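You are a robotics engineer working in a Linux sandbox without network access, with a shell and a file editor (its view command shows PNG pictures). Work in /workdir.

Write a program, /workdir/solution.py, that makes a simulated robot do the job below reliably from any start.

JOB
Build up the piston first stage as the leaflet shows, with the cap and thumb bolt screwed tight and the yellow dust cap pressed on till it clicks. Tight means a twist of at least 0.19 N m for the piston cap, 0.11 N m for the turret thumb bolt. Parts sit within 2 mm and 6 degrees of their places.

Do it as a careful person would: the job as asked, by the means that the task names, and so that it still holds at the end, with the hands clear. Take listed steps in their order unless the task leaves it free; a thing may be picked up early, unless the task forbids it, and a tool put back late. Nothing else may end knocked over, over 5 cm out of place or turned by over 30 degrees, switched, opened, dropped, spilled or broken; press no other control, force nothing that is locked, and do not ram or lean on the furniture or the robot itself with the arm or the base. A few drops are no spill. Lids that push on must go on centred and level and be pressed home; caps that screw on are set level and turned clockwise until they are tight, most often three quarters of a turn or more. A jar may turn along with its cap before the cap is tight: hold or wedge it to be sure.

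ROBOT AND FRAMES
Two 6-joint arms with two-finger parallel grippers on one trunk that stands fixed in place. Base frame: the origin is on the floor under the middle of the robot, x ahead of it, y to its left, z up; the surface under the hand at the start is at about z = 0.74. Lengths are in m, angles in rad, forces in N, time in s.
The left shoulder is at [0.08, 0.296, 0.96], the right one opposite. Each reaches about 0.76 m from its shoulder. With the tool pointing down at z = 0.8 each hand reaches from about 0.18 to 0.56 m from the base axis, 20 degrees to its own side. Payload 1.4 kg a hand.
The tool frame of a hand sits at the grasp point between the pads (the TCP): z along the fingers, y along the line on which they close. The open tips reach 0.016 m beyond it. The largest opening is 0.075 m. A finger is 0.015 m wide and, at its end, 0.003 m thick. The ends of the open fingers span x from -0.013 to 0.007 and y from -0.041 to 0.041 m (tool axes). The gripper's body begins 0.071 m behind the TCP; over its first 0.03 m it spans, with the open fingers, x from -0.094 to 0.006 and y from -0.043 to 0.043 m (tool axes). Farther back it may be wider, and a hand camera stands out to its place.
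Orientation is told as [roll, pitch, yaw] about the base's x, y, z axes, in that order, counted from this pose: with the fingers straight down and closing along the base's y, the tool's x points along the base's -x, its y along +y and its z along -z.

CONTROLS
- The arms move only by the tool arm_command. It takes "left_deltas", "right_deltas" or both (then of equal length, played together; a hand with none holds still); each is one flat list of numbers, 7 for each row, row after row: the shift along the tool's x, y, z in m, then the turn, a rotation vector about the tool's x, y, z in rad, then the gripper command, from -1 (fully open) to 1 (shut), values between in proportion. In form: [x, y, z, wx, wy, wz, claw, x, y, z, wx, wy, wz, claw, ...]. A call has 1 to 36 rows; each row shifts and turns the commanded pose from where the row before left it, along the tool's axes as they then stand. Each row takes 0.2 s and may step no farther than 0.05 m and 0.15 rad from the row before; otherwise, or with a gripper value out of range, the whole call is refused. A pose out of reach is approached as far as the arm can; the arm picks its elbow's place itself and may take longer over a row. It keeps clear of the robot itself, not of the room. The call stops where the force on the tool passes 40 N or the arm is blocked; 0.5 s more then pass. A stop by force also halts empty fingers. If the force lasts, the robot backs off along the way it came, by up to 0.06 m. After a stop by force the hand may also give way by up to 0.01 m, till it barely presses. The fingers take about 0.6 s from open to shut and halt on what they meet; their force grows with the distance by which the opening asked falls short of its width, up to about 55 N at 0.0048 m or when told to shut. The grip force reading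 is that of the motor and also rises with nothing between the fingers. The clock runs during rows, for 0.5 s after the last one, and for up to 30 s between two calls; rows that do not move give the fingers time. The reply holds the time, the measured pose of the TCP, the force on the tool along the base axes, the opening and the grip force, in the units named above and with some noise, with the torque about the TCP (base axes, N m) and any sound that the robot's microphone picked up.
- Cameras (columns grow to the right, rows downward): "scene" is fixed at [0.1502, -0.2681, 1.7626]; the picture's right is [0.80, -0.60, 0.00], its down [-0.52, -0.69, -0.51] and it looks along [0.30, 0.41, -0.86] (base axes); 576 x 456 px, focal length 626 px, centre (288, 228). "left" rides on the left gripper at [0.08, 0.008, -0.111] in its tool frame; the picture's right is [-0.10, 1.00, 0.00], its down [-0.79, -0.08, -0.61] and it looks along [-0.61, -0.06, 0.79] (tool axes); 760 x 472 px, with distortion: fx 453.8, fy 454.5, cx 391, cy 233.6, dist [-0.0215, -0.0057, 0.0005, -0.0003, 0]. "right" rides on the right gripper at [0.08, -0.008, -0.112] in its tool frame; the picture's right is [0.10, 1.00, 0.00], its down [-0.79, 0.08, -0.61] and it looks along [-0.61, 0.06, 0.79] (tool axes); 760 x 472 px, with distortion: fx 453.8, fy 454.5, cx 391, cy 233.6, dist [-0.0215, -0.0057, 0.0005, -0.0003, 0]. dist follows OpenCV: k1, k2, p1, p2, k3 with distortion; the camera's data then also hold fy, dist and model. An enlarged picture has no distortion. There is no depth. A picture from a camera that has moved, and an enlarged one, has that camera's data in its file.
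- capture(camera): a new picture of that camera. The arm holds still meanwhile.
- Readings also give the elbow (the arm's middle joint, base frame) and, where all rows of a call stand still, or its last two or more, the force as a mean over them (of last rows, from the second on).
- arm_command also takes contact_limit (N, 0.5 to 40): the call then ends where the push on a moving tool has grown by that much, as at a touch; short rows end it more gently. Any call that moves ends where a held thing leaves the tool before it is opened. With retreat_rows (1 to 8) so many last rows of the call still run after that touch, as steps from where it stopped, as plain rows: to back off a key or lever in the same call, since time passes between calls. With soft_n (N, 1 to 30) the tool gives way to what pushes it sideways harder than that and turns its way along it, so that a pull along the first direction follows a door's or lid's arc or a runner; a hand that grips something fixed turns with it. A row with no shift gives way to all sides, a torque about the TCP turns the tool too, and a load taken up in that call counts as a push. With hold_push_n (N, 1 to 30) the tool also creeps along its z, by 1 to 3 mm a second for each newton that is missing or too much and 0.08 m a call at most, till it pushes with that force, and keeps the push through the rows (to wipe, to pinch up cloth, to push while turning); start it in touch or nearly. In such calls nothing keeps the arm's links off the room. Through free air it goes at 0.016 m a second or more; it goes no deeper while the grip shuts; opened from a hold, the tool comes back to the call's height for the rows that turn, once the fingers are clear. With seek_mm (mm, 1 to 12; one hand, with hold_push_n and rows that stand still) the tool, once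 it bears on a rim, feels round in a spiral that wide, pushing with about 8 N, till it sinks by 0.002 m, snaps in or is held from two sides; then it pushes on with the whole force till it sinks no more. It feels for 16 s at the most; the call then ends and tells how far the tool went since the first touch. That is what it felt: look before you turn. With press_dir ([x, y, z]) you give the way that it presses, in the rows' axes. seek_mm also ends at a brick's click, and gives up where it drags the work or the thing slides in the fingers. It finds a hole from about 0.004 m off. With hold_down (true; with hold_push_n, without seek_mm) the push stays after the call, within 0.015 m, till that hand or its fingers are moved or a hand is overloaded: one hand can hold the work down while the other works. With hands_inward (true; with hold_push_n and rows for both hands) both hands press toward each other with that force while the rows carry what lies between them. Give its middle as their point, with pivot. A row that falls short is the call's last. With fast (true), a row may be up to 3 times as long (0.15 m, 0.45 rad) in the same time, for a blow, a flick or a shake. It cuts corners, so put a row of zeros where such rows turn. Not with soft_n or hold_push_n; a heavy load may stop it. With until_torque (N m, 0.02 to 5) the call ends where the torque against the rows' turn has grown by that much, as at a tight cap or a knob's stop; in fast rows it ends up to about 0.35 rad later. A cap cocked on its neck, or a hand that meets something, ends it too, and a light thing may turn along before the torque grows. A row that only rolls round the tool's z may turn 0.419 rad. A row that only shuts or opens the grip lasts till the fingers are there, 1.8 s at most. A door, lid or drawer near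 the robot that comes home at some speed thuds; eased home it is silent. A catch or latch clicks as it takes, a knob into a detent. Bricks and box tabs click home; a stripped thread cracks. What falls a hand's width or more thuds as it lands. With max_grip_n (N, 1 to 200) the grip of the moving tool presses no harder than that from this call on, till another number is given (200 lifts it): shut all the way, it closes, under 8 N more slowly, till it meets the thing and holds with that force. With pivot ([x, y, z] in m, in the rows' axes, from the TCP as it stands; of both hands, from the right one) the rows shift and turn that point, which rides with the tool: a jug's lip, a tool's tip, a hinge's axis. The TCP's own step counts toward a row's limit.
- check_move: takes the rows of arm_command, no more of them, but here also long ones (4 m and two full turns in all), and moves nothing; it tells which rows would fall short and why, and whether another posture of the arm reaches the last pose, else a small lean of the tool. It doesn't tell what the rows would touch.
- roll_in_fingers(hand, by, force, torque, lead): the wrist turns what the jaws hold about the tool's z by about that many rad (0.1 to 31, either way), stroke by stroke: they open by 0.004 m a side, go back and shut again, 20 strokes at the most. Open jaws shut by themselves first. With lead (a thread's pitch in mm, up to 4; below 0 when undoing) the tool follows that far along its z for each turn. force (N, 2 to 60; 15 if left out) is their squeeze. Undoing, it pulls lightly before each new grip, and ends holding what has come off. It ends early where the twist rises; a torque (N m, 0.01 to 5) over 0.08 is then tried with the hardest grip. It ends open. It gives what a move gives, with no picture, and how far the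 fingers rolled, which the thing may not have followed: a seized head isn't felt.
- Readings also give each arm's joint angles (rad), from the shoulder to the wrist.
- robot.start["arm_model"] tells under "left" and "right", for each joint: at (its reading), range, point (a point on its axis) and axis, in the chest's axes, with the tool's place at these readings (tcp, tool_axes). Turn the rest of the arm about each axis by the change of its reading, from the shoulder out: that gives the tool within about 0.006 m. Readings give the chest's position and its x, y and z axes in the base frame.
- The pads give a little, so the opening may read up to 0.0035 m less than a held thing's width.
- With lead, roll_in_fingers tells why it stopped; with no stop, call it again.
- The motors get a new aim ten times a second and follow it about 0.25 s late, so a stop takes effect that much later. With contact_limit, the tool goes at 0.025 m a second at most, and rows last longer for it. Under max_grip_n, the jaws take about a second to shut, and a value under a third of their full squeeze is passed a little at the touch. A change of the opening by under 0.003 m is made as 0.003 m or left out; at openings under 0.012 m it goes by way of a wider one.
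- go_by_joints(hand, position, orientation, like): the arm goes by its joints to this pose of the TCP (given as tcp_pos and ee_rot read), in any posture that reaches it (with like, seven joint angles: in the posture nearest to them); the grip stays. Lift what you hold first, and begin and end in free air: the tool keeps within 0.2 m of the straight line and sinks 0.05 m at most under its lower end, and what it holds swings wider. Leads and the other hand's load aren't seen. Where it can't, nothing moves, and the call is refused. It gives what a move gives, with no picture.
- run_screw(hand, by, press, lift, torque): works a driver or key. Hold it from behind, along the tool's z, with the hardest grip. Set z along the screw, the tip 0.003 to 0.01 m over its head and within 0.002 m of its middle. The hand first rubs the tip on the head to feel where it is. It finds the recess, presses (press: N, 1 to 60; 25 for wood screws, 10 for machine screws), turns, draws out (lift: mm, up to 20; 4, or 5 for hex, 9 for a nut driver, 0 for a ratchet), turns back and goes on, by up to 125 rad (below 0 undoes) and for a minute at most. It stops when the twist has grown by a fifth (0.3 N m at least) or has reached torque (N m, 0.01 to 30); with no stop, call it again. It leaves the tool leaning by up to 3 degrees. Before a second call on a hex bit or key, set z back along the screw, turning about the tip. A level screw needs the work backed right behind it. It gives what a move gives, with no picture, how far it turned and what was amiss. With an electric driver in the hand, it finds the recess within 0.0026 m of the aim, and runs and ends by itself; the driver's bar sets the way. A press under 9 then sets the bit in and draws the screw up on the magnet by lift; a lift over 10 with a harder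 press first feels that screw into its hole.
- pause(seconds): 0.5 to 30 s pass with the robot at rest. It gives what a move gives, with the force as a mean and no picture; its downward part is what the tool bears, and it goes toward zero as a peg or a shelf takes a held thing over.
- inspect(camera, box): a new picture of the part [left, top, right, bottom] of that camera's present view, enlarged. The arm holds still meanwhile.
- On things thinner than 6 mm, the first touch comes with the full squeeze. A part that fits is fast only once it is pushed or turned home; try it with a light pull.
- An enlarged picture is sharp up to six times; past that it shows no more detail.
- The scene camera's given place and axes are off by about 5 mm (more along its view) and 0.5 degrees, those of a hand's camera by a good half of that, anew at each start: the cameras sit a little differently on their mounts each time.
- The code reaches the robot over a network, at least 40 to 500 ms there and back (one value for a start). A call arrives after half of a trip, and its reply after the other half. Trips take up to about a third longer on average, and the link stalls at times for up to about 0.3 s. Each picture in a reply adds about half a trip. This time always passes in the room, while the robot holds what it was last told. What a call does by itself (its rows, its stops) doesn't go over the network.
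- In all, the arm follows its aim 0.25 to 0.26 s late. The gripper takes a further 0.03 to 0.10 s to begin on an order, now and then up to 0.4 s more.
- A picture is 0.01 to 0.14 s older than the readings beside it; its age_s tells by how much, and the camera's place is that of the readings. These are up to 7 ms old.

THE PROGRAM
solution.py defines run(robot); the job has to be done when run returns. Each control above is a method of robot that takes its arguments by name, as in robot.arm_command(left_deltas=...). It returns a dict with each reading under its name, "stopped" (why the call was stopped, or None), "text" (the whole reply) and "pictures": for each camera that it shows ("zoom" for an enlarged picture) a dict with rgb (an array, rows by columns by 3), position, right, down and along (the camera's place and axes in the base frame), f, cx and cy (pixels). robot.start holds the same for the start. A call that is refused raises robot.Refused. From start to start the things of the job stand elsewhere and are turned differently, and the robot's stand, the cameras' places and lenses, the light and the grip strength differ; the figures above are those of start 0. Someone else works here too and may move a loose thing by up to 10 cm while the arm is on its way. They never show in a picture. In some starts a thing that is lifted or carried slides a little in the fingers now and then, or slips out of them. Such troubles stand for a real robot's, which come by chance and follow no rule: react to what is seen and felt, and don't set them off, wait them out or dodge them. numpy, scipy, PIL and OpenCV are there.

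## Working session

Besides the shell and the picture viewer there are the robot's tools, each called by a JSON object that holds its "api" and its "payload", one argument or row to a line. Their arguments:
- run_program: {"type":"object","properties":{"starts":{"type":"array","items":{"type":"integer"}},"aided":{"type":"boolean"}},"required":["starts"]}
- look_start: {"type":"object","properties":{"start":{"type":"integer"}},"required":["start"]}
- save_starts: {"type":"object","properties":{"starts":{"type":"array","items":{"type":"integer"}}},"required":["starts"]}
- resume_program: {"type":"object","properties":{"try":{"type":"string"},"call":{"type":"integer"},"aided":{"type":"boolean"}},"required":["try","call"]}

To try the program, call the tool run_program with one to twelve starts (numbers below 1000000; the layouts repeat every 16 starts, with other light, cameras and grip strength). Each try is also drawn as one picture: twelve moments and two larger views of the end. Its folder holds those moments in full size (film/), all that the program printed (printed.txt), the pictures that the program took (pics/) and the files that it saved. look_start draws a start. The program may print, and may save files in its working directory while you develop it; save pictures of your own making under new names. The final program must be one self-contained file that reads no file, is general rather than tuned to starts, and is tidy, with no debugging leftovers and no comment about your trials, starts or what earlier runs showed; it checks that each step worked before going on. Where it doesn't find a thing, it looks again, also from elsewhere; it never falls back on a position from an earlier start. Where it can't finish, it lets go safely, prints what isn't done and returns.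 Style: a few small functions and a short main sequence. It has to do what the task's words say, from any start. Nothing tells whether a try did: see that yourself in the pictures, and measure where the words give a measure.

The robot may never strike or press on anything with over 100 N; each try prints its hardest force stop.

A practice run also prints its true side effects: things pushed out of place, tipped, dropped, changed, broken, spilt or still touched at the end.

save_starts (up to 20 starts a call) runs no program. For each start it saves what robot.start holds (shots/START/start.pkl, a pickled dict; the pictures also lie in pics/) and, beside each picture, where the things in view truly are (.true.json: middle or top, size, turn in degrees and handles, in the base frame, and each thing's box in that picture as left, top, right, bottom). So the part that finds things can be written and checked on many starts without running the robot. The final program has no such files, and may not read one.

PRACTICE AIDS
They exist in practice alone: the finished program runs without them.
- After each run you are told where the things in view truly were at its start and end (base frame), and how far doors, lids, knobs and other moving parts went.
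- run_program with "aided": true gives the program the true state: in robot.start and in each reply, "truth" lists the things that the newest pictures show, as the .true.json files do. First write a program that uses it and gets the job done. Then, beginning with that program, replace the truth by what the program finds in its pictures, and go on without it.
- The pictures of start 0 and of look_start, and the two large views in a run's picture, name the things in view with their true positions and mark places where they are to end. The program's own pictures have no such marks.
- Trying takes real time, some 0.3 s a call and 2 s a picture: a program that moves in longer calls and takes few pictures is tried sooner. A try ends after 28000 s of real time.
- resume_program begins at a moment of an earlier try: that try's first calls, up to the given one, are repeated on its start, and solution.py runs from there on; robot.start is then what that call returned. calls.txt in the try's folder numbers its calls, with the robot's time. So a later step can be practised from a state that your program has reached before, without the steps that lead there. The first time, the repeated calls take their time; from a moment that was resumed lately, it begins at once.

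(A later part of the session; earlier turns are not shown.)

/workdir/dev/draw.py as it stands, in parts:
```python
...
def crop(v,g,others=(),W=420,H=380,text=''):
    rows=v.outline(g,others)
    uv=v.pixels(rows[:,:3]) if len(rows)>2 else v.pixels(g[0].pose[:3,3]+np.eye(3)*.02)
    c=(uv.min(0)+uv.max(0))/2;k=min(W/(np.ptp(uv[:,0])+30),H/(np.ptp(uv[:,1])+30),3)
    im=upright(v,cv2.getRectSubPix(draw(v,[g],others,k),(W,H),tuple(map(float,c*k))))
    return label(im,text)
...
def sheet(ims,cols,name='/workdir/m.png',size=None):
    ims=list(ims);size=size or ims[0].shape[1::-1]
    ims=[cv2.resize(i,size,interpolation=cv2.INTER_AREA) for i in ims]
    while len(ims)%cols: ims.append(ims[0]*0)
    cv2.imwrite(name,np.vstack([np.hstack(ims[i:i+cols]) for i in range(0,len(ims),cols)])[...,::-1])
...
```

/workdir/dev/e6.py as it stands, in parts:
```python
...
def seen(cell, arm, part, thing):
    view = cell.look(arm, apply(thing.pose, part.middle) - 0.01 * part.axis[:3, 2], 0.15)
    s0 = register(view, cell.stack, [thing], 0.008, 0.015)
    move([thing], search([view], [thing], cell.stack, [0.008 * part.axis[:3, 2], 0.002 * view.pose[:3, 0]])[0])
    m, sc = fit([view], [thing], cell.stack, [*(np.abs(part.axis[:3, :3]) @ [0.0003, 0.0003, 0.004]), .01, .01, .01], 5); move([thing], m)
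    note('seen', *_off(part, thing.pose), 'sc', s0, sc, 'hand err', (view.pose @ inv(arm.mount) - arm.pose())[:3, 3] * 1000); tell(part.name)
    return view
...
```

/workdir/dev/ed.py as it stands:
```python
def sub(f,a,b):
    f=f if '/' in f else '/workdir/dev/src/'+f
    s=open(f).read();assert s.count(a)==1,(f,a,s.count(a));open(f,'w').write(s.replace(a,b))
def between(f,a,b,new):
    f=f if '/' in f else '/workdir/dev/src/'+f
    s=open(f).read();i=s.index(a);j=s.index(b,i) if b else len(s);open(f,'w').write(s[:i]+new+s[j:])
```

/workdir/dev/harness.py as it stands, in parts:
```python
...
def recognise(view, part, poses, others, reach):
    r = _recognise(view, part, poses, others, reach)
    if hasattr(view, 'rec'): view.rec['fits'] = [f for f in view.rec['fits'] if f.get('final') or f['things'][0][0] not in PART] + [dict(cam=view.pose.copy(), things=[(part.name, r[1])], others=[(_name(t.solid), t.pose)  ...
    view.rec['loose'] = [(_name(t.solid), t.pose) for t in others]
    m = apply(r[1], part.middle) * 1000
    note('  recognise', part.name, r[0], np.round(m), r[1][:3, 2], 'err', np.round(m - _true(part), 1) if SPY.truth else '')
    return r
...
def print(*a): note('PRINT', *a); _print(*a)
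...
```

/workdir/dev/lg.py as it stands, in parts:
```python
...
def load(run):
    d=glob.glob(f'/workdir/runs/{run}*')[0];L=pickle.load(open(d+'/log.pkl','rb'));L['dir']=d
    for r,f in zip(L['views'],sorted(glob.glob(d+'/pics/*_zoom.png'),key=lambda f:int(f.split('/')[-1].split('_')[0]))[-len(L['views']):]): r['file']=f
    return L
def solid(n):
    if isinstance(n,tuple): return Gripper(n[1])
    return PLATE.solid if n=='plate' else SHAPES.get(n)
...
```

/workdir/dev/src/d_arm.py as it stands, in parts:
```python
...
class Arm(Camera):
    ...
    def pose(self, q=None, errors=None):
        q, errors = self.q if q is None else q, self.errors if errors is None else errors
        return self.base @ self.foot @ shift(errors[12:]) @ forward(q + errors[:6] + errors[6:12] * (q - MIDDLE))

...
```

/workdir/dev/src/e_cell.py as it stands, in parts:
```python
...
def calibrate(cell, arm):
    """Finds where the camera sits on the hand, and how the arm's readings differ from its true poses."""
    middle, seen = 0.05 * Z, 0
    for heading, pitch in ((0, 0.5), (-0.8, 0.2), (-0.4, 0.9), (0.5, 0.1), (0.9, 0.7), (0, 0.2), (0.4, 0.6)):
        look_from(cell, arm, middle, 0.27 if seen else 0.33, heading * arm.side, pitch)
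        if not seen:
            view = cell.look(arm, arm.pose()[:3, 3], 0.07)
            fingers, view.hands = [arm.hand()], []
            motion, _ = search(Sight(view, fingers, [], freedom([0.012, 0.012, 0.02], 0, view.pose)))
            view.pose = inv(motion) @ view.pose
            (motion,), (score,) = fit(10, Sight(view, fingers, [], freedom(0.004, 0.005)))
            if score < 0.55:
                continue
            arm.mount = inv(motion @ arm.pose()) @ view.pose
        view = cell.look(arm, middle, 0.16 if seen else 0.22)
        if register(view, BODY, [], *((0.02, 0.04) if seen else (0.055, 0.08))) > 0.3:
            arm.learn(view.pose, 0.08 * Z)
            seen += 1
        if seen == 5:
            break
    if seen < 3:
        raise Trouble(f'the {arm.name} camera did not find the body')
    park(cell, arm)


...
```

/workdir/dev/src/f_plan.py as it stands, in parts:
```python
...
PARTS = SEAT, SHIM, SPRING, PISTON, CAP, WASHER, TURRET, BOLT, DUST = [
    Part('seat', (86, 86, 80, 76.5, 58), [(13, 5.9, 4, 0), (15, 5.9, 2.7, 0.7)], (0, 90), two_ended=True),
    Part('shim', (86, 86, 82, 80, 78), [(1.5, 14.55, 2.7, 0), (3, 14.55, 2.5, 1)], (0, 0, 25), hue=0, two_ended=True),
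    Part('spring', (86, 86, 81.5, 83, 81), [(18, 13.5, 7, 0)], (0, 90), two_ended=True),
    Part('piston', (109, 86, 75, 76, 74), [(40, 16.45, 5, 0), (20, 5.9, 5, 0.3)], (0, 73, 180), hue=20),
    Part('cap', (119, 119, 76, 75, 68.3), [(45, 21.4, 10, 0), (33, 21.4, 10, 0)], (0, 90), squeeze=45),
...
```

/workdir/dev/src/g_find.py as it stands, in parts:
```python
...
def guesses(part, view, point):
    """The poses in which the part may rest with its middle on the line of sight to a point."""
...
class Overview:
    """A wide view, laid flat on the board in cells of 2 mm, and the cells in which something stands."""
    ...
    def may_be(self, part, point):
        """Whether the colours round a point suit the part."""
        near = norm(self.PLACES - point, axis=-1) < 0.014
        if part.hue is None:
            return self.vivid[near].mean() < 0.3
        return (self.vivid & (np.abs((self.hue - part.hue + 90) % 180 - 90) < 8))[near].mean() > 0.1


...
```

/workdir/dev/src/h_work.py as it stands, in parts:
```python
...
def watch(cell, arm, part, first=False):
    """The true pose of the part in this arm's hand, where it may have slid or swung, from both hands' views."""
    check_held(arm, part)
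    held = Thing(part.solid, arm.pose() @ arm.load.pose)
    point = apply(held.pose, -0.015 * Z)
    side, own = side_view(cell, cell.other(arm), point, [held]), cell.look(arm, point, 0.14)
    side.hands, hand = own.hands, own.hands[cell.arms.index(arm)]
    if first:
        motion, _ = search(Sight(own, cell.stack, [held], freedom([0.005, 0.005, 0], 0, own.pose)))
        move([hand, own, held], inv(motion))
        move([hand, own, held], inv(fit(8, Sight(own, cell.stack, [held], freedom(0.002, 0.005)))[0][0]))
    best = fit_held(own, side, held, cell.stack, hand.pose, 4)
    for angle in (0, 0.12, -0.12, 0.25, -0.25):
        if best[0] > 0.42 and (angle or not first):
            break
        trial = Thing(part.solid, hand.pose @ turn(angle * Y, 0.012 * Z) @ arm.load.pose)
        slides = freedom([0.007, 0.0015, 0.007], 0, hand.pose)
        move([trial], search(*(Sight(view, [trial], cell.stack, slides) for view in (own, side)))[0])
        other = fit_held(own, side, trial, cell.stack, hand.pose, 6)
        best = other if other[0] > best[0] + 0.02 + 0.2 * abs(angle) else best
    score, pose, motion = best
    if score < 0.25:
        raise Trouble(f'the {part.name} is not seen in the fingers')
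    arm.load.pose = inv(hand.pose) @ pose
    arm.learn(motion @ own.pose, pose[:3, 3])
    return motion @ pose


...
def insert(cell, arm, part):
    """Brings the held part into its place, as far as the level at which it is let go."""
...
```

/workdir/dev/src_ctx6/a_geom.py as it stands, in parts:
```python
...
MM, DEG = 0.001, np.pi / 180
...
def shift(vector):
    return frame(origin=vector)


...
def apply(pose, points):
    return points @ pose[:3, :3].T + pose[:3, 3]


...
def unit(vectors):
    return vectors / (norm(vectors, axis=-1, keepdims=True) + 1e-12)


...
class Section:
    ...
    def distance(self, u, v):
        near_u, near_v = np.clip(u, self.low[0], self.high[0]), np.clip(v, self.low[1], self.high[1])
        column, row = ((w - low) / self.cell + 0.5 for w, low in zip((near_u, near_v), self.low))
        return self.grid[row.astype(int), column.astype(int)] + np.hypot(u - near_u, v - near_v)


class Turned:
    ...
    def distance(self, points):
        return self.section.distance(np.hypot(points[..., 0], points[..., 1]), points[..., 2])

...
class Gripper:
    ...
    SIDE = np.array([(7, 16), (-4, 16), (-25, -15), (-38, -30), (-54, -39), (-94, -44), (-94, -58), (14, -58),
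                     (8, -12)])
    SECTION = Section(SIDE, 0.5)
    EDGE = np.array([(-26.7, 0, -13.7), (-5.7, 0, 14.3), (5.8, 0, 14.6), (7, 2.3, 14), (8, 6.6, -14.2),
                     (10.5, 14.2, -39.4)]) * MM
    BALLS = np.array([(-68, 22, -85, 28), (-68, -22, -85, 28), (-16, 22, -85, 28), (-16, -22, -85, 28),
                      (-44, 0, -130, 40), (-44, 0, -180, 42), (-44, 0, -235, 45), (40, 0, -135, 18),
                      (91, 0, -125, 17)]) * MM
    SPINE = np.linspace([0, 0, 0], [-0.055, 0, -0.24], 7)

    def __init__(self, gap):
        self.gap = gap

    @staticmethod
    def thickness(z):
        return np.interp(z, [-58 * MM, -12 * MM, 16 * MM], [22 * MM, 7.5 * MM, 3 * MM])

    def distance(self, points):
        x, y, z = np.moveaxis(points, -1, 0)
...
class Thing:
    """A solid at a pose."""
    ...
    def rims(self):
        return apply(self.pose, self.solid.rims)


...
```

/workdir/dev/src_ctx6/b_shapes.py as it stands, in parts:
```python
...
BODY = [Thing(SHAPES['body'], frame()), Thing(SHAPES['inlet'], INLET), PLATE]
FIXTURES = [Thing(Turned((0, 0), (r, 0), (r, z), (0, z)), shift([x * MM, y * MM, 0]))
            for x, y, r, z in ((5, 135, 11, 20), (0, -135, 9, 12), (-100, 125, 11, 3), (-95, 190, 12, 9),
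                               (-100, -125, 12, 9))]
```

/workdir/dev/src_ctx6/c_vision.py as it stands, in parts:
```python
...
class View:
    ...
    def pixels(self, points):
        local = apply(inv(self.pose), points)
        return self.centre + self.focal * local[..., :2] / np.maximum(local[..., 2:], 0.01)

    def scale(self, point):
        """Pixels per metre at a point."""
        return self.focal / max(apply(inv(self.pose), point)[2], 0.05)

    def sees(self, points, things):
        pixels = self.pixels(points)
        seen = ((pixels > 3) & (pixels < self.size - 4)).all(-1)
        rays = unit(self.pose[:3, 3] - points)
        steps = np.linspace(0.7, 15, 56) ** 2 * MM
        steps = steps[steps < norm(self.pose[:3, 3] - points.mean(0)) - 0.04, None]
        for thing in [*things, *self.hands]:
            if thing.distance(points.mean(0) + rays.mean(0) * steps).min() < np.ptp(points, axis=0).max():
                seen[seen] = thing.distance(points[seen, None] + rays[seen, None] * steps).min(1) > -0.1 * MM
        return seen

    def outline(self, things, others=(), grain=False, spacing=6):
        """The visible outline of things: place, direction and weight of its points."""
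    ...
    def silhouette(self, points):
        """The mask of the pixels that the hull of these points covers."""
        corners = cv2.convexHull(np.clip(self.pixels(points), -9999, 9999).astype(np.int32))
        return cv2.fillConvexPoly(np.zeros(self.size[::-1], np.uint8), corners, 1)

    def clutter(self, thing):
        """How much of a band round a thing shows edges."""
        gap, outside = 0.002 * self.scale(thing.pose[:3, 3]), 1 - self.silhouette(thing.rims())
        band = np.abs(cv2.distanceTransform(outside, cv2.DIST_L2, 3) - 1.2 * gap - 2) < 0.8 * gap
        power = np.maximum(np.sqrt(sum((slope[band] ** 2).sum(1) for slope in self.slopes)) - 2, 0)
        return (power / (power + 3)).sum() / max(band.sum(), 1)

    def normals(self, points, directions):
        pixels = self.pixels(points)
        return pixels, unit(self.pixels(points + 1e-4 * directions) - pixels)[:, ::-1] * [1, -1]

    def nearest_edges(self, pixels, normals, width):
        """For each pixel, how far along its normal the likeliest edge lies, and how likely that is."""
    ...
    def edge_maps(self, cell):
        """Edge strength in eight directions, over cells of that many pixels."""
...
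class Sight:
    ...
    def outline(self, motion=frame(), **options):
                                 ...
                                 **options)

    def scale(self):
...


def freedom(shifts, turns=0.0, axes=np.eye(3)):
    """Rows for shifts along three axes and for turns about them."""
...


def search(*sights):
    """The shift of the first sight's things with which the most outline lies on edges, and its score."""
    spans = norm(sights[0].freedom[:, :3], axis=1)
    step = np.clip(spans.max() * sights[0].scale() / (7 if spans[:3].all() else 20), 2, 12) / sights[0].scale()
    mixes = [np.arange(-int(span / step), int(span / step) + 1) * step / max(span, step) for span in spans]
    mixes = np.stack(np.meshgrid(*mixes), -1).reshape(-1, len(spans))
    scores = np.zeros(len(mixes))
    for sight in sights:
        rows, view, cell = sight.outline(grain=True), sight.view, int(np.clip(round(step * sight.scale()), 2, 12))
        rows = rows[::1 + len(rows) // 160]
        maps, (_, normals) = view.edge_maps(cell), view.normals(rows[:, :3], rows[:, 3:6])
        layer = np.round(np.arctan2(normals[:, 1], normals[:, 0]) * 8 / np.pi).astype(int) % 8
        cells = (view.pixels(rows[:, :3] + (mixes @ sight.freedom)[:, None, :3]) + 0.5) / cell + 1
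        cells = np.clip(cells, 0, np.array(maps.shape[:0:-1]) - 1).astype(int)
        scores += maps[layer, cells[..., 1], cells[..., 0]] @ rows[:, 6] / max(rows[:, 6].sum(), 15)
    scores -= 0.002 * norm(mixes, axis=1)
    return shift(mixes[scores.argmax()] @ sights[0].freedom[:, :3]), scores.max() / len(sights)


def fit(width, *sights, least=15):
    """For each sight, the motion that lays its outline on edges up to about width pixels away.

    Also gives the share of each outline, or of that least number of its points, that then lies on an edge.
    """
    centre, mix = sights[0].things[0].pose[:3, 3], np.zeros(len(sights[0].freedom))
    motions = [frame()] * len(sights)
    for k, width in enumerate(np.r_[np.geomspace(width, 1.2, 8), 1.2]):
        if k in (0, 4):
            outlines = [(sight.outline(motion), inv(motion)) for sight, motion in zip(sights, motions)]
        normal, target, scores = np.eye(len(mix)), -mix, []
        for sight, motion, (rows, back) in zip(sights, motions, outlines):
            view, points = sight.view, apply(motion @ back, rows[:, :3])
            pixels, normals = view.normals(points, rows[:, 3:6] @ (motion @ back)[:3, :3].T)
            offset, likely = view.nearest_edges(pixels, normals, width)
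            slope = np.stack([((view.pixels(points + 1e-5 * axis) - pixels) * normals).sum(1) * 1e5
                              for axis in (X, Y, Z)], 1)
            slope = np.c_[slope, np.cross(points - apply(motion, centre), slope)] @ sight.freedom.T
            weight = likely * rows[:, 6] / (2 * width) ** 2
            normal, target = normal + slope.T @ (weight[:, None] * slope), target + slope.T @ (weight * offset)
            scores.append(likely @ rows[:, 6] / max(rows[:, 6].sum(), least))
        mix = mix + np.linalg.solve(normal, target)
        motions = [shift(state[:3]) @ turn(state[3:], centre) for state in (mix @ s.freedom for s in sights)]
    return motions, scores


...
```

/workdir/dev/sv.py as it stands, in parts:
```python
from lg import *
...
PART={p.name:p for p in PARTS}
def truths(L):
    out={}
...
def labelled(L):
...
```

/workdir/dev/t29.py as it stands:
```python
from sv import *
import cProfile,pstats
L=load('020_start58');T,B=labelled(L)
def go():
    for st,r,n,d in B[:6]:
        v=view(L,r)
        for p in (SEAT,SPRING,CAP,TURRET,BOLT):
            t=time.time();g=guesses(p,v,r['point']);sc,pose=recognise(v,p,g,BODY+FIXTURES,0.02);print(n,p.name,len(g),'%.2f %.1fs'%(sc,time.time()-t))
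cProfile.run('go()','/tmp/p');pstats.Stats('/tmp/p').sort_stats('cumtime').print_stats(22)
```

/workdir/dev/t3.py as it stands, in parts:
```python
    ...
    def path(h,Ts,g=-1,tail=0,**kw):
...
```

```bash
cd /workdir; cp -r dev/src dev/src_ctx7; python3 - <<'E'
import sys; sys.path.insert(0,'dev')
from ed import *
between('c_vision.py',"def search(*sights):","def fit(width",'''def search(*sights, steps=20):
    """The shift of the first sight's things with which the most outline lies on edges, and its score."""
    spans = norm(sights[0].freedom[:, :3], axis=1)
    step = np.clip(spans.max() * sights[0].scale() / steps, 2, 12) / sights[0].scale()
    mixes = [np.arange(-int(span / step), int(span / step) + 1) * step / max(span, step) for span in spans]
    mixes = np.stack(np.meshgrid(*mixes), -1).reshape(-1, len(spans))
    scores = -0.002 * norm(mixes, axis=1)
    for sight in sights:
        rows, view, cell = sight.outline(grain=True), sight.view, int(np.clip(round(step * sight.scale()), 2, 12))
        rows = rows[::1 + len(rows) // 160]
        maps, (_, normals) = view.edge_maps(cell), view.normals(rows[:, :3], rows[:, 3:6])
        layer = np.round(np.arctan2(normals[:, 1], normals[:, 0]) * 8 / np.pi).astype(int) % 8
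        points, shifts = apply(inv(view.pose), rows[:, :3]), mixes @ sight.freedom[:, :3] @ view.pose[:3, :3]
        x, y, depth = np.float32(shifts.T)[:, :, None] + np.float32(points.T)[:, None]
        row, column = (np.clip(side / depth * float(view.focal / cell) + float(centre), 0, size - 1).astype(int)
                       for side, centre, size in zip((y, x), (view.centre[::-1] + 0.5) / cell + 1, maps.shape[1:]))
        scores += maps[layer, row, column] @ rows[:, 6] / max(rows[:, 6].sum(), 15)
    return shift(mixes[scores.argmax()] @ sights[0].freedom[:, :3]), scores.max() / len(sights)


''')
sub('e_cell.py',"freedom([0.012, 0.012, 0.02], 0, view.pose)))","freedom([0.012, 0.012, 0.02], 0, view.pose)), steps=7)")
sub('h_work.py',"for view in (own, side)))[0])","for view in (own, side)), steps=7)[0])")
E
cd dev; python3 t29.py | cut -c1-150 | tail -32
```

```text
Mon Dec 28 08:34:42 2026    /tmp/p

         14558564 function calls in 50.209 seconds

   Ordered by: cumulative time
   List reduced from 235 to 22 due to restriction <22>

   ncalls  tottime  percall  cumtime  percall filename:lineno(function)
        1    0.000    0.000   50.212   50.212 {built-in method builtins.exec}
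        1    0.000    0.000   50.212   50.212 <string>:1(<module>)
        1    0.004    0.004   50.211   50.211 /workdir/dev/t29.py:4(go)
       30    0.019    0.001   49.150    1.638 /workdir/dev/src/g_find.py:32(recognise)
     3330    0.040    0.000   30.616    0.009 /workdir/dev/src/c_vision.py:119(outline)
     3330    4.912    0.001   30.575    0.009 /workdir/dev/src/c_vision.py:38(outline)
      120    0.034    0.000   28.656    0.239 /workdir/dev/src/g_find.py:17(refine)
     1084    0.760    0.001   25.966    0.024 /workdir/dev/src/c_vision.py:152(fit)
     1162    4.374    0.004   20.243    0.017 /workdir/dev/src/c_vision.py:132(search)
     3330    2.385    0.001   16.047    0.005 /workdir/dev/src/c_vision.py:27(sees)
    65430    0.133    0.000   12.144    0.000 /workdir/dev/src/a_geom.py:204(distance)
   446749   10.500    0.000   10.500    0.000 {method 'reduce' of 'numpy.ufunc' objects}
     3330    1.194    0.000    5.349    0.002 /workdir/dev/src/a_geom.py:120(outline)
     7737    1.242    0.000    5.292    0.001 /workdir/dev/src/a_geom.py:176(distance)
     9756    1.952    0.000    4.812    0.000 /workdir/dev/src/c_vision.py:71(nearest_edges)
    45717    0.039    0.000    4.490    0.000 {method 'sum' of 'numpy.ndarray' objects}
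    48029    0.766    0.000    3.452    0.000 /workdir/dev/src/a_geom.py:117(distance)
    55766    1.923    0.000    3.135    0.000 /workdir/dev/src/a_geom.py:98(distance)
      542    0.366    0.001    2.339    0.004 /workdir/dev/src/c_vision.py:60(clutter)
```

```bash
cd /workdir; python3 - <<'E'
import sys; sys.path.insert(0,'dev')
from ed import *
sub('c_vision.py','''        for thing in [*things, *self.hands]:
            if thing.distance(points.mean(0) + rays.mean(0) * steps).min() < np.ptp(points, axis=0).max():
''','''        line, spread = points.mean(0) + rays.mean(0) * steps, norm(points - points.mean(0), axis=1).max() + MM
        for thing in [*things, *self.hands]:
            if norm(line - thing.pose[:3, 3], axis=1).min() < thing.solid.size + spread > thing.distance(line).min() < spread:
''')
sub('c_vision.py',"if norm(line - thing.pose[:3, 3], axis=1).min() < thing.solid.size + spread > thing.distance(line).min() < spread:",
"near = norm(line - thing.pose[:3, 3], axis=1).min() < thing.solid.size + spread\n            if near and thing.distance(line).min() < spread:")
sub('a_geom.py',"    SPINE = np.linspace([0, 0, 0], [-0.055, 0, -0.24], 7)\n","    SPINE = np.linspace([0, 0, 0], [-0.055, 0, -0.24], 7)\n    size = 0.3\n")
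E
cd dev; cat > t30.py <<'E'
from sv import *
def surface(solid):
    a,b=solid.corners,np.roll(solid.corners,-1,0)
    pts=[]
    for p,q in zip(a,b):
        n=int(norm(q-p)/0.003+.5)
        for s in (np.arange(n)+.5)/max(n,1):
            r,z=p+s*(q-p);m=int(2*np.pi*r/0.003)
            t=np.arange(m)*2*np.pi/max(m,1);pts.append(np.c_[r*np.cos(t),r*np.sin(t),z+0*t])
    return np.vstack(pts)
SURF={p:surface(p.solid) for p in PARTS}
def feats(v,part,pose,others):
    th=Thing(part.solid,pose);P=apply(pose,SURF[part])
    hs=v.hands;v.hands=[];own=(th.distance(P[:,None]+unit(v.pose[:3,3]-P)[:,None]*(np.linspace(.7,9,20)[:,None]**2*MM)).min(1)>-1e-4);v.hands=hs
    P=P[own];ok=v.sees(P,others)
    if ok.sum()<3: return dict(vis=0)
    uv=v.pixels(P[ok]).astype(int);rgb=v.rgb[uv[:,1],uv[:,0]]
    rows=v.outline([th],others);px,nr=v.normals(rows[:,:3],rows[:,3:6]);_,lk=v.nearest_edges(px,nr,1.2)
    pw=np.sqrt(sum((s[uv[:,1],uv[:,0]]**2).sum(1) for s in v.slopes))
    return dict(vis=ok.mean(),rgb=rgb,med=np.median(v.rgb.reshape(-1,3),0),p75=np.percentile(v.rgb.mean(2),75),pw=pw,share=lk@rows[:,6]/max(rows[:,6].sum(),15),clutter=v.clutter(th),scale=v.scale(pose[:3,3]))
if __name__=='__main__':
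  out=[]
  for s in map(int,sys.argv[1:]):
    L=load(f'020_start{s}');T,B=labelled(L);last=None;t=time.time()
    for st,r,n,d in B:
        if st is not last: ov=Overview(view(L,st));last=st;seen=set()
        if n in seen or r['point'][0]>0.128: continue
        if n: seen.add(n)
        v=view(L,r)
        for p in PARTS:
            if ov.may_be(p,r['point']) and 0.5*p.solid.radius<r['blob']<2*p.solid.radius+0.008:
                sc,pose=recognise(v,p,guesses(p,v,r['point']),BODY+FIXTURES,0.02)
                out.append(dict(s=s,n=r['n'],label=n,part=p.name,score=sc,pose=pose,err=apply(pose,p.middle)-T[p.name][0],tilt=T[p.name][1],blob=r['blob'],**feats(v,p,pose,BODY+FIXTURES)))
    print(s,time.time()-t,flush=True)
  pickle.dump(out,open(f'/tmp/sv_{sys.argv[1]}.pkl','wb'))
E
(python3 t30.py 48 49 50 51 52 54 & python3 t30.py 55 56 58 60 62; wait)
```

```text
48 157.9794316291809
55 162.06231427192688
49 178.96807193756104
56 178.9647717475891
50 130.46035742759705
58 150.84156370162964
Still running in the background as job /tmp/bash_jobs.1000/c0b45dd6219c (pid 7464).
```

```bash
cd /workdir/dev; cat > t31.py <<'E'
from sv import *
D=[d for f in glob.glob('/tmp/sv_*.pkl') for d in pickle.load(open(f,'rb')) if d['vis']>0]
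for d in D:
    p=PART[d['part']];tilt=np.degrees(np.arccos(np.clip(d['pose'][2,2],-1,1)))
    dt=min(abs(tilt-d['tilt']),abs(180-tilt-d['tilt']) if p.two_ended else 999)
    d['ok']=norm(d['err'][:2])<0.014 and dt<20
    d['near']=norm(d['err'][:2])<0.03
    g=d['rgb'].mean(1);d['tone']=np.median(g)/d['med'].mean();d['grain']=np.mean(d['pw']/(d['pw']+4))
    hsv=cv2.cvtColor(d['rgb'][None],cv2.COLOR_RGB2HSV)[0].astype(int)
    d['col']=np.mean((hsv[:,1]>120)&(abs((hsv[:,0]-p.hue+90)%180-90)<8)) if p.hue is not None else np.mean(hsv[:,1]<120)
    c=d['rgb']/d['rgb'].sum(1,keepdims=True).clip(1);d['same']=np.mean((norm(c-d['med']/d['med'].sum(),axis=1)<0.015)&(abs(g/d['med'].mean()-.9)<.2))
if __name__=='__main__':
  for p in PARTS:
    for name,sel in (('true',lambda d:d['ok']),('wrongpose',lambda d:not d['ok'] and d['near'] and d['score']>.15),('false',lambda d:not d['near'] and d['score']>.15)):
        A=[d for d in D if d['part']==p.name and sel(d)]
        if A: print('%-7s%-10s%3d'%(p.name,name,len(A)),*[k+str(np.percentile([d[k] for d in A],[0,15,50,85,100])) for k in ('score','vis','tone','grain','col','same')])
E
python3 t31.py
```

```text
seat   true       38 score[0.27 0.36 0.49 0.56 0.64] vis[0.95 1.   1.   1.   1.  ] tone[0.73 0.81 0.92 0.98 1.14] grain[0.24 0.27 0.3  0.34 0.43] col[1. 1. 1. 1. 1.] same[0.   0.   0.02 0.17 0.71]
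seat   wrongpose   1 score[0.56 0.56 0.56 0.56 0.56] vis[1. 1. 1. 1. 1.] tone[0.92 0.92 0.92 0.92 0.92] grain[0.3 0.3 0.3 0.3 0.3] col[1. 1. 1. 1. 1.] same[0.02 0.02 0.02 0.02 0.02]
seat   false      59 score[0.15 0.17 0.2  0.31 0.64] vis[0.13 0.35 1.   1.   1.  ] tone[0.21 0.31 0.59 0.94 3.95] grain[0.07 0.33 0.45 0.55 0.87] col[0.4 0.9 1.  1.  1. ] same[0.   0.   0.04 0.33 1.  ]
shim   true       40 score[0.46 0.5  0.53 0.56 0.69] vis[0.36 0.71 1.   1.   1.  ] tone[0.62 0.65 0.7  0.74 0.8 ] grain[0.36 0.39 0.47 0.53 0.55] col[0.56 0.61 0.72 0.77 0.95] same[0.   0.   0.   0.04 0.07]
spring true       49 score[-0.02  0.33  0.44  0.51  0.56] vis[0.42 0.98 1.   1.   1.  ] tone[0.47 0.59 0.63 0.73 1.18] grain[0.4  0.6  0.64 0.68 0.71] col[0.99 1.   1.   1.   1.  ] same[0.   0.06 0.12 0.19 0.51]
spring false      52 score[0.15 0.16 0.18 0.22 0.44] vis[0.45 0.84 1.   1.   1.  ] tone[0.16 0.48 0.72 0.97 1.59] grain[0.23 0.29 0.34 0.39 0.48] col[0.13 0.92 1.   1.   1.  ] same[0.   0.   0.23 0.51 0.76]
piston true       21 score[0.18 0.51 0.71 0.74 0.77] vis[0.53 1.   1.   1.   1.  ] tone[0.46 0.52 0.64 0.75 0.99] grain[0.26 0.34 0.37 0.4  0.44] col[0.21 0.41 0.45 0.65 0.77] same[0.   0.   0.01 0.02 0.07]
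cap    true       27 score[0.02 0.34 0.41 0.53 0.56] vis[0.62 0.96 1.   1.   1.  ] tone[0.76 0.8  0.87 0.97 1.28] grain[0.32 0.43 0.47 0.51 0.56] col[0.96 0.98 0.99 1.   1.  ] same[0.02 0.06 0.11 0.21 0.51]
cap    wrongpose   7 score[0.17 0.2  0.22 0.27 0.28] vis[0.67 0.92 1.   1.   1.  ] tone[0.71 0.73 0.84 0.89 0.93] grain[0.39 0.44 0.47 0.47 0.47] col[0.95 0.96 0.99 1.   1.  ] same[0.07 0.08 0.1  0.17 0.5 ]
cap    false      13 score[0.15 0.16 0.17 0.2  0.2 ] vis[0.37 0.76 0.93 1.   1.  ] tone[0.83 0.92 0.97 1.04 1.08] grain[0.14 0.17 0.25 0.3  0.38] col[0.94 0.96 0.99 1.   1.  ] same[0.   0.06 0.42 0.79 0.85]
washer true       39 score[0.36 0.46 0.51 0.57 0.64] vis[0.44 0.98 1.   1.   1.  ] tone[0.72 0.76 0.8  0.85 0.89] grain[0.25 0.3  0.35 0.4  0.41] col[0.84 0.9  0.92 0.96 1.  ] same[0.   0.   0.   0.01 0.01]
washer false       4 score[0.15 0.16 0.18 0.24 0.28] vis[1. 1. 1. 1. 1.] tone[0.5  0.52 0.6  0.79 0.92] grain[0.54 0.57 0.63 0.7  0.74] col[0.64 0.66 0.69 0.72 0.73] same[0.   0.05 0.12 0.2  0.25]
turret true       37 score[0.32 0.42 0.5  0.56 0.62] vis[0.55 0.97 1.   1.   1.  ] tone[0.62 0.69 0.83 0.89 0.92] grain[0.24 0.27 0.31 0.34 0.4 ] col[1. 1. 1. 1. 1.] same[0.   0.02 0.06 0.11 0.41]
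turret false      49 score[0.15 0.16 0.19 0.28 0.44] vis[0.57 1.   1.   1.   1.  ] tone[0.23 0.64 0.77 0.91 2.67] grain[0.26 0.33 0.46 0.52 0.64] col[0.59 0.99 1.   1.   1.  ] same[0.   0.04 0.3  0.48 0.76]
bolt   true       24 score[0.32 0.41 0.48 0.58 0.59] vis[0.78 1.   1.   1.   1.  ] tone[0.32 0.35 0.39 0.41 0.43] grain[0.37 0.37 0.4  0.43 0.44] col[0.98 1.   1.   1.   1.  ] same[0.   0.   0.   0.02 0.05]
bolt   wrongpose   1 score[0.53 0.53 0.53 0.53 0.53] vis[1. 1. 1. 1. 1.] tone[0.41 0.41 0.41 0.41 0.41] grain[0.44 0.44 0.44 0.44 0.44] col[1. 1. 1. 1. 1.] same[0. 0. 0. 0. 0.]
bolt   false      87 score[0.15 0.17 0.2  0.28 0.35] vis[0.35 1.   1.   1.   1.  ] tone[0.19 0.61 0.69 0.94 1.38] grain[0.23 0.33 0.43 0.69 0.74] col[0.11 0.91 1.   1.   1.  ] same[0.   0.01 0.08 0.35 0.67]
dust   true       40 score[0.38 0.49 0.58 0.61 0.63] vis[0.93 1.   1.   1.   1.  ] tone[0.66 0.72 0.77 0.83 1.04] grain[0.38 0.42 0.43 0.46 0.47] col[0.68 0.79 0.85 0.88 0.95] same[0.   0.   0.   0.   0.01]
dust   false       6 score[0.15 0.17 0.18 0.29 0.45] vis[0.18 0.44 1.   1.   1.  ] tone[0.59 0.68 0.79 0.83 0.86] grain[0.32 0.32 0.34 0.43 0.47] col[0.12 0.35 0.48 0.64 0.91] same[0.   0.   0.01 0.08 0.15]
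```

```bash
cd /workdir/dev; cat > t32.py <<'E'
from t31 import *
def feats(v,part,pose):
    th=Thing(part.solid,pose);k=0.002*v.scale(pose[:3,3]);inside=v.silhouette(th.rims())
    band=np.abs(cv2.distanceTransform(1-inside,cv2.DIST_L2,3)-1.2*k-2)<0.8*k
    core=cv2.distanceTransform(inside,cv2.DIST_L2,3)>0.7*k
    if not core.any() or not band.any(): return None
    g=v.rgb.mean(2,dtype=np.float32);fine,coarse=(cv2.GaussianBlur(g,(0,0),s*k) for s in (0.15,0.6))
    hsv=cv2.cvtColor(v.rgb,cv2.COLOR_RGB2HSV)[core].astype(int)
    return dict(tone=np.median(g[core])/np.percentile(g[band],70),grain=np.median(np.abs(fine-coarse)[core])/np.mean(g[core])*10,vis=v.sees(th.rims(),BODY).mean(),
      col=np.mean((hsv[:,1]>120)&(abs((hsv[:,0]-part.hue+90)%180-90)<8)) if part.hue is not None else np.mean(hsv[:,1]<120))
out=[]
for s in RUNS:
    L=load(f'020_start{s}');V={r['n']:r for r in L['views']};last=None
    for d in D:
        if d['s']==s and (d['ok'] or d['score']>.15):
            if d['n']!=last: v=view(L,V[d['n']]);last=d['n']
            f=feats(v,PART[d['part']],d['pose'])
            if f: out.append(dict(s=s,n=d['n'],part=d['part'],kind='true' if d['ok'] else 'wrongpose' if d['near'] else 'false',score=d['score'],pose=d['pose'],**f))
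    for r in L['views']:
        for f in r['fits']:
            if f.get('final'):
                n,pose=f['things'][0];x=feats(view(L,r),PART[n],pose)
                if x: out.append(dict(s=s,n=r['n'],part=n,kind='recheck',score=f['score'],pose=pose,**x))
pickle.dump(out,open('/tmp/f2.pkl','wb'))
for p in PARTS:
    for kind in ('true','recheck','false'):
        A=[d for d in out if d['part']==p.name and d['kind']==kind]
        if A: print('%-7s%-8s%3d'%(p.name,kind,len(A)),*[k+str(np.percentile([d[k] for d in A],[0,10,50,90,100])) for k in ('score','vis','tone','grain','col')])
E
python3 t32.py
```

```text
seat   true     38 score[0.27 0.32 0.49 0.58 0.64] vis[0.94 1.   1.   1.   1.  ] tone[0.78 0.86 0.96 1.17 1.71] grain[0.09 0.1  0.14 0.18 0.25] col[1. 1. 1. 1. 1.]
seat   recheck  30 score[0.   0.38 0.54 0.65 0.69] vis[0.86 1.   1.   1.   1.  ] tone[0.66 0.89 1.07 1.66 1.89] grain[0.02 0.14 0.17 0.25 0.36] col[1. 1. 1. 1. 1.]
seat   false    59 score[0.15 0.17 0.2  0.39 0.64] vis[0.5 1.  1.  1.  1. ] tone[0.14 0.21 0.45 0.94 1.16] grain[0.01 0.1  0.67 1.41 1.59] col[0.06 0.61 1.   1.   1.  ]
shim   true     40 score[0.46 0.49 0.53 0.56 0.69] vis[0.69 1.   1.   1.   1.  ] tone[0.63 0.64 0.73 0.81 0.83] grain[0.49 0.58 0.69 0.77 0.8 ] col[0.42 0.48 0.5  0.51 0.52]
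shim   recheck  28 score[0.13 0.41 0.51 0.55 0.57] vis[0.55 0.93 1.   1.   1.  ] tone[0.4  0.51 0.71 0.84 1.16] grain[0.37 0.39 0.53 0.66 0.7 ] col[0.11 0.45 0.49 0.5  0.52]
spring true     49 score[-0.02  0.2   0.44  0.51  0.56] vis[0.3  0.97 1.   1.   1.  ] tone[0.52 0.53 0.58 0.65 0.87] grain[0.4  1.02 1.4  1.62 1.9 ] col[0.96 1.   1.   1.   1.  ]
spring recheck  30 score[-0.    0.17  0.34  0.44  0.51] vis[0.86 0.99 1.   1.   1.  ] tone[0.42 0.54 0.67 0.89 0.94] grain[0.05 0.83 1.4  1.6  1.7 ] col[0.82 1.   1.   1.   1.  ]
spring false    52 score[0.15 0.15 0.18 0.24 0.44] vis[0.53 0.75 1.   1.   1.  ] tone[0.14 0.33 0.52 0.98 1.33] grain[0.03 0.08 0.23 0.42 0.57] col[0.01 0.79 1.   1.   1.  ]
piston true     21 score[0.18 0.33 0.71 0.75 0.77] vis[0.54 1.   1.   1.   1.  ] tone[0.41 0.44 0.59 0.92 1.09] grain[0.02 0.07 0.16 0.46 0.58] col[0.22 0.51 0.68 0.89 0.99]
piston recheck  28 score[0.37 0.54 0.68 0.72 0.76] vis[0.8  0.86 1.   1.   1.  ] tone[0.41 0.43 0.67 0.75 0.77] grain[0.07 0.1  0.2  0.57 0.91] col[0.22 0.45 0.61 0.74 0.93]
cap    true     27 score[0.02 0.31 0.41 0.53 0.56] vis[0.75 0.86 1.   1.   1.  ] tone[0.32 0.69 0.82 1.06 1.19] grain[0.2  0.25 0.41 0.54 0.72] col[0.97 0.99 1.   1.   1.  ]
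cap    recheck  44 score[-0.06  0.31  0.45  0.57  0.63] vis[0.83 0.89 1.   1.   1.  ] tone[0.62 0.65 0.94 1.09 1.17] grain[0.14 0.19 0.47 0.73 0.9 ] col[0.97 0.98 1.   1.   1.  ]
cap    false    13 score[0.15 0.16 0.17 0.2  0.2 ] vis[0.6  0.79 0.91 1.   1.  ] tone[0.22 0.56 0.94 0.97 0.97] grain[0.03 0.03 0.06 0.17 0.21] col[0.93 0.94 1.   1.   1.  ]
washer true     39 score[0.36 0.45 0.51 0.59 0.64] vis[0.58 0.98 1.   1.   1.  ] tone[0.72 0.74 0.81 0.91 0.93] grain[0.15 0.19 0.22 0.31 0.38] col[0.67 0.74 0.75 0.77 0.77]
washer recheck  18 score[0.45 0.48 0.53 0.57 0.58] vis[0.79 1.   1.   1.   1.  ] tone[0.45 0.6  0.72 0.86 0.88] grain[0.18 0.2  0.23 0.33 0.36] col[0.69 0.72 0.75 0.76 0.76]
washer false     4 score[0.15 0.16 0.18 0.25 0.28] vis[1. 1. 1. 1. 1.] tone[0.26 0.32 0.48 0.55 0.58] grain[0.51 0.51 0.58 3.92 5.33] col[0.73 0.78 0.92 0.93 0.93]
turret true     37 score[0.32 0.4  0.5  0.57 0.62] vis[0.58 0.94 1.   1.   1.  ] tone[0.47 0.65 0.85 1.14 1.51] grain[0.11 0.12 0.14 0.19 0.3 ] col[1. 1. 1. 1. 1.]
turret recheck  24 score[0.29 0.43 0.58 0.63 0.64] vis[0.93 1.   1.   1.   1.  ] tone[0.33 0.61 0.91 1.16 1.5 ] grain[0.09 0.13 0.17 0.3  0.49] col[0.98 0.99 1.   1.   1.  ]
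turret false    49 score[0.15 0.16 0.19 0.31 0.44] vis[0.58 1.   1.   1.   1.  ] tone[0.12 0.25 0.63 0.96 1.19] grain[0.05 0.11 0.4  0.83 0.94] col[0.43 0.99 1.   1.   1.  ]
bolt   true     24 score[0.32 0.39 0.48 0.59 0.59] vis[0.94 0.99 1.   1.   1.  ] tone[0.26 0.29 0.36 0.43 0.51] grain[0.06 0.14 0.24 0.29 0.34] col[0.99 1.   1.   1.   1.  ]
bolt   recheck  28 score[0.06 0.18 0.47 0.68 0.95] vis[0.06 0.42 1.   1.   1.  ] tone[0.15 0.21 0.34 0.93 0.98] grain[0.04 0.06 0.19 0.61 1.43] col[0.94 0.99 1.   1.   1.  ]
bolt   false    87 score[0.15 0.16 0.2  0.29 0.35] vis[0.19 0.87 1.   1.   1.  ] tone[0.11 0.31 0.54 0.95 1.21] grain[0.03 0.11 0.55 1.95 2.37] col[0.   0.69 1.   1.   1.  ]
dust   true     40 score[0.38 0.48 0.58 0.61 0.63] vis[0.93 1.   1.   1.   1.  ] tone[0.55 0.63 0.93 1.03 1.07] grain[0.04 0.07 0.11 0.18 0.27] col[0.95 0.98 0.99 1.   1.  ]
dust   recheck   4 score[0.4  0.41 0.43 0.51 0.54] vis[0.78 0.84 0.99 1.   1.  ] tone[0.27 0.27 0.31 0.53 0.61] grain[0.26 0.27 0.29 0.29 0.29] col[0.91 0.92 0.98 1.   1.  ]
dust   false     6 score[0.15 0.16 0.18 0.34 0.45] vis[0.23 0.44 1.   1.   1.  ] tone[0.58 0.68 0.83 0.93 0.94] grain[0.03 0.05 0.11 0.16 0.17] col[0.12 0.3  0.69 0.97 1.  ]
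```

```bash
cd /workdir/dev; cat > t33.py <<'E'
from sv import *
D=pickle.load(open('/tmp/f2.pkl','rb'))
G=dict(seat=(.75,9,0,.4),spring=(.3,9,.8,9),cap=(.3,9,.13,9),turret=(.45,9,0,.45),bolt=(0,.55,0,.6))
for d in D:
    a,b,c,e=G.get(d['part'],(0,9,0,9));p=PART[d['part']]
    d['final']=d['score']+(.15 if p is SPRING else 0)-max(a-d['tone'],d['tone']-b,0)-max(c-d['grain'],d['grain']-e,0)-max(.8-d['vis'],0)-max((.8 if p.hue is None or p is DUST else .2)-d['col'],0)
ims=[];Ls={}
for d in D:
    if (d['kind'] in('false','wrongpose') and d['final']>.24) or (d['kind'] in ('true','recheck') and d['final']<.28):
        print(len(ims),d['s'],d['n'],d['part'],d['kind'],*['%s %.2f'%(k,d[k]) for k in ('final','score','vis','tone','grain','col')])
        L=Ls.setdefault(d['s'],None) or load(f'020_start{d["s"]}');Ls[d['s']]=L
        v=view(L,[r for r in L['views'] if r['n']==d['n']][0])
        ims.append(crop(v,[Thing(PART[d['part']].solid,d['pose'])],W=200,H=180,text='%d %s %s %.2f'%(len(ims),d['part'],d['kind'][:4],d['final'])))
sheet(ims,9)
E
python3 t33.py
```

```text
0 48 79 seat true final 0.27 score 0.27 vis 1.00 tone 0.88 grain 0.11 col 1.00
1 49 48 bolt wrongpose final 0.53 score 0.53 vis 1.00 tone 0.25 grain 0.41 col 1.00
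2 50 37 piston true final 0.25 score 0.51 vis 0.54 tone 0.54 grain 0.20 col 0.88
3 51 39 spring true final -0.40 score 0.11 vis 0.54 tone 0.71 grain 0.40 col 1.00
4 51 89 spring true final 0.14 score 0.05 vis 0.74 tone 0.52 grain 1.30 col 1.00
5 51 104 spring true final 0.13 score -0.02 vis 1.00 tone 0.82 grain 0.97 col 1.00
6 51 322 cap recheck final -0.06 score -0.06 vis 1.00 tone 0.94 grain 0.23 col 0.98
7 52 66 cap wrongpose final 0.25 score 0.25 vis 1.00 tone 0.65 grain 0.39 col 0.94
8 52 93 cap wrongpose final 0.27 score 0.27 vis 1.00 tone 0.65 grain 0.42 col 0.94
9 52 547 bolt recheck final 0.06 score 0.80 vis 0.06 tone 0.34 grain 0.49 col 1.00
10 52 550 bolt recheck final 0.18 score 0.91 vis 0.07 tone 0.32 grain 0.32 col 1.00
11 52 553 bolt recheck final -0.63 score 0.95 vis 0.06 tone 0.35 grain 1.43 col 1.00
12 53 110 cap recheck final 0.24 score 0.24 vis 1.00 tone 0.98 grain 0.65 col 1.00
13 53 113 cap recheck final 0.17 score 0.17 vis 1.00 tone 1.11 grain 0.40 col 1.00
14 53 116 cap recheck final 0.14 score 0.14 vis 1.00 tone 1.02 grain 0.68 col 0.99
15 53 367 shim recheck final -0.12 score 0.16 vis 0.57 tone 1.16 grain 0.43 col 0.15
16 53 369 shim recheck final -0.21 score 0.13 vis 0.55 tone 0.91 grain 0.42 col 0.11
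17 54 35 turret false final 0.28 score 0.28 vis 1.00 tone 0.70 grain 0.34 col 1.00
18 54 59 turret false final 0.28 score 0.28 vis 1.00 tone 0.68 grain 0.32 col 1.00
19 54 100 cap true final 0.02 score 0.02 vis 1.00 tone 0.32 grain 0.26 col 0.99
20 54 103 piston true final 0.20 score 0.20 vis 1.00 tone 0.49 grain 0.58 col 0.68
21 54 105 bolt false final 0.25 score 0.25 vis 1.00 tone 0.11 grain 0.19 col 1.00
22 55 77 cap true final 0.04 score 0.09 vis 0.75 tone 0.80 grain 0.24 col 0.99
23 55 174 spring recheck final -0.60 score -0.00 vis 1.00 tone 0.94 grain 0.05 col 1.00
24 55 185 spring recheck final 0.28 score 0.13 vis 0.86 tone 0.50 grain 1.07 col 1.00
25 55 187 spring recheck final 0.20 score 0.05 vis 1.00 tone 0.42 grain 1.23 col 1.00
26 56 48 washer false final 0.28 score 0.28 vis 1.00 tone 0.26 grain 5.33 col 0.73
27 56 75 spring true final 0.24 score 0.09 vis 1.00 tone 0.65 grain 1.01 col 1.00
28 56 437 bolt recheck final -0.21 score 0.20 vis 0.95 tone 0.96 grain 0.07 col 1.00
29 56 440 bolt recheck final -0.21 score 0.17 vis 1.00 tone 0.92 grain 0.05 col 1.00
30 56 443 bolt recheck final -0.17 score 0.18 vis 1.00 tone 0.91 grain 0.10 col 1.00
31 56 453 bolt recheck final -0.26 score 0.17 vis 1.00 tone 0.98 grain 0.04 col 1.00
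32 56 458 bolt recheck final -0.34 score 0.06 vis 1.00 tone 0.95 grain 0.04 col 1.00
33 58 80 spring true final -0.13 score 0.22 vis 0.30 tone 0.66 grain 1.16 col 0.98
34 58 141 seat recheck final 0.03 score 0.03 vis 1.00 tone 0.94 grain 0.02 col 1.00
35 58 154 seat recheck final 0.00 score 0.00 vis 1.00 tone 0.97 grain 0.02 col 1.00
36 58 170 seat recheck final 0.14 score 0.14 vis 1.00 tone 0.94 grain 0.27 col 1.00
37 60 39 seat wrongpose final 0.56 score 0.56 vis 1.00 tone 0.92 grain 0.10 col 1.00
38 60 77 turret true final 0.24 score 0.46 vis 0.58 tone 0.88 grain 0.15 col 1.00
39 60 109 seat false final 0.27 score 0.27 vis 1.00 tone 0.93 grain 0.13 col 1.00
40 60 110 seat false final 0.31 score 0.31 vis 1.00 tone 1.00 grain 0.03 col 1.00
41 62 45 piston true final 0.18 score 0.18 vis 1.00 tone 0.54 grain 0.45 col 0.22
42 62 62 spring true final 0.20 score 0.05 vis 0.97 tone 0.87 grain 0.80 col 1.00
43 62 103 turret false final 0.32 score 0.32 vis 1.00 tone 0.94 grain 0.16 col 0.99
44 62 104 turret false final 0.30 score 0.30 vis 1.00 tone 0.94 grain 0.13 col 1.00
45 62 105 turret false final 0.31 score 0.31 vis 1.00 tone 0.95 grain 0.12 col 1.00
46 62 106 turret false final 0.27 score 0.27 vis 1.00 tone 0.93 grain 0.13 col 1.00
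```

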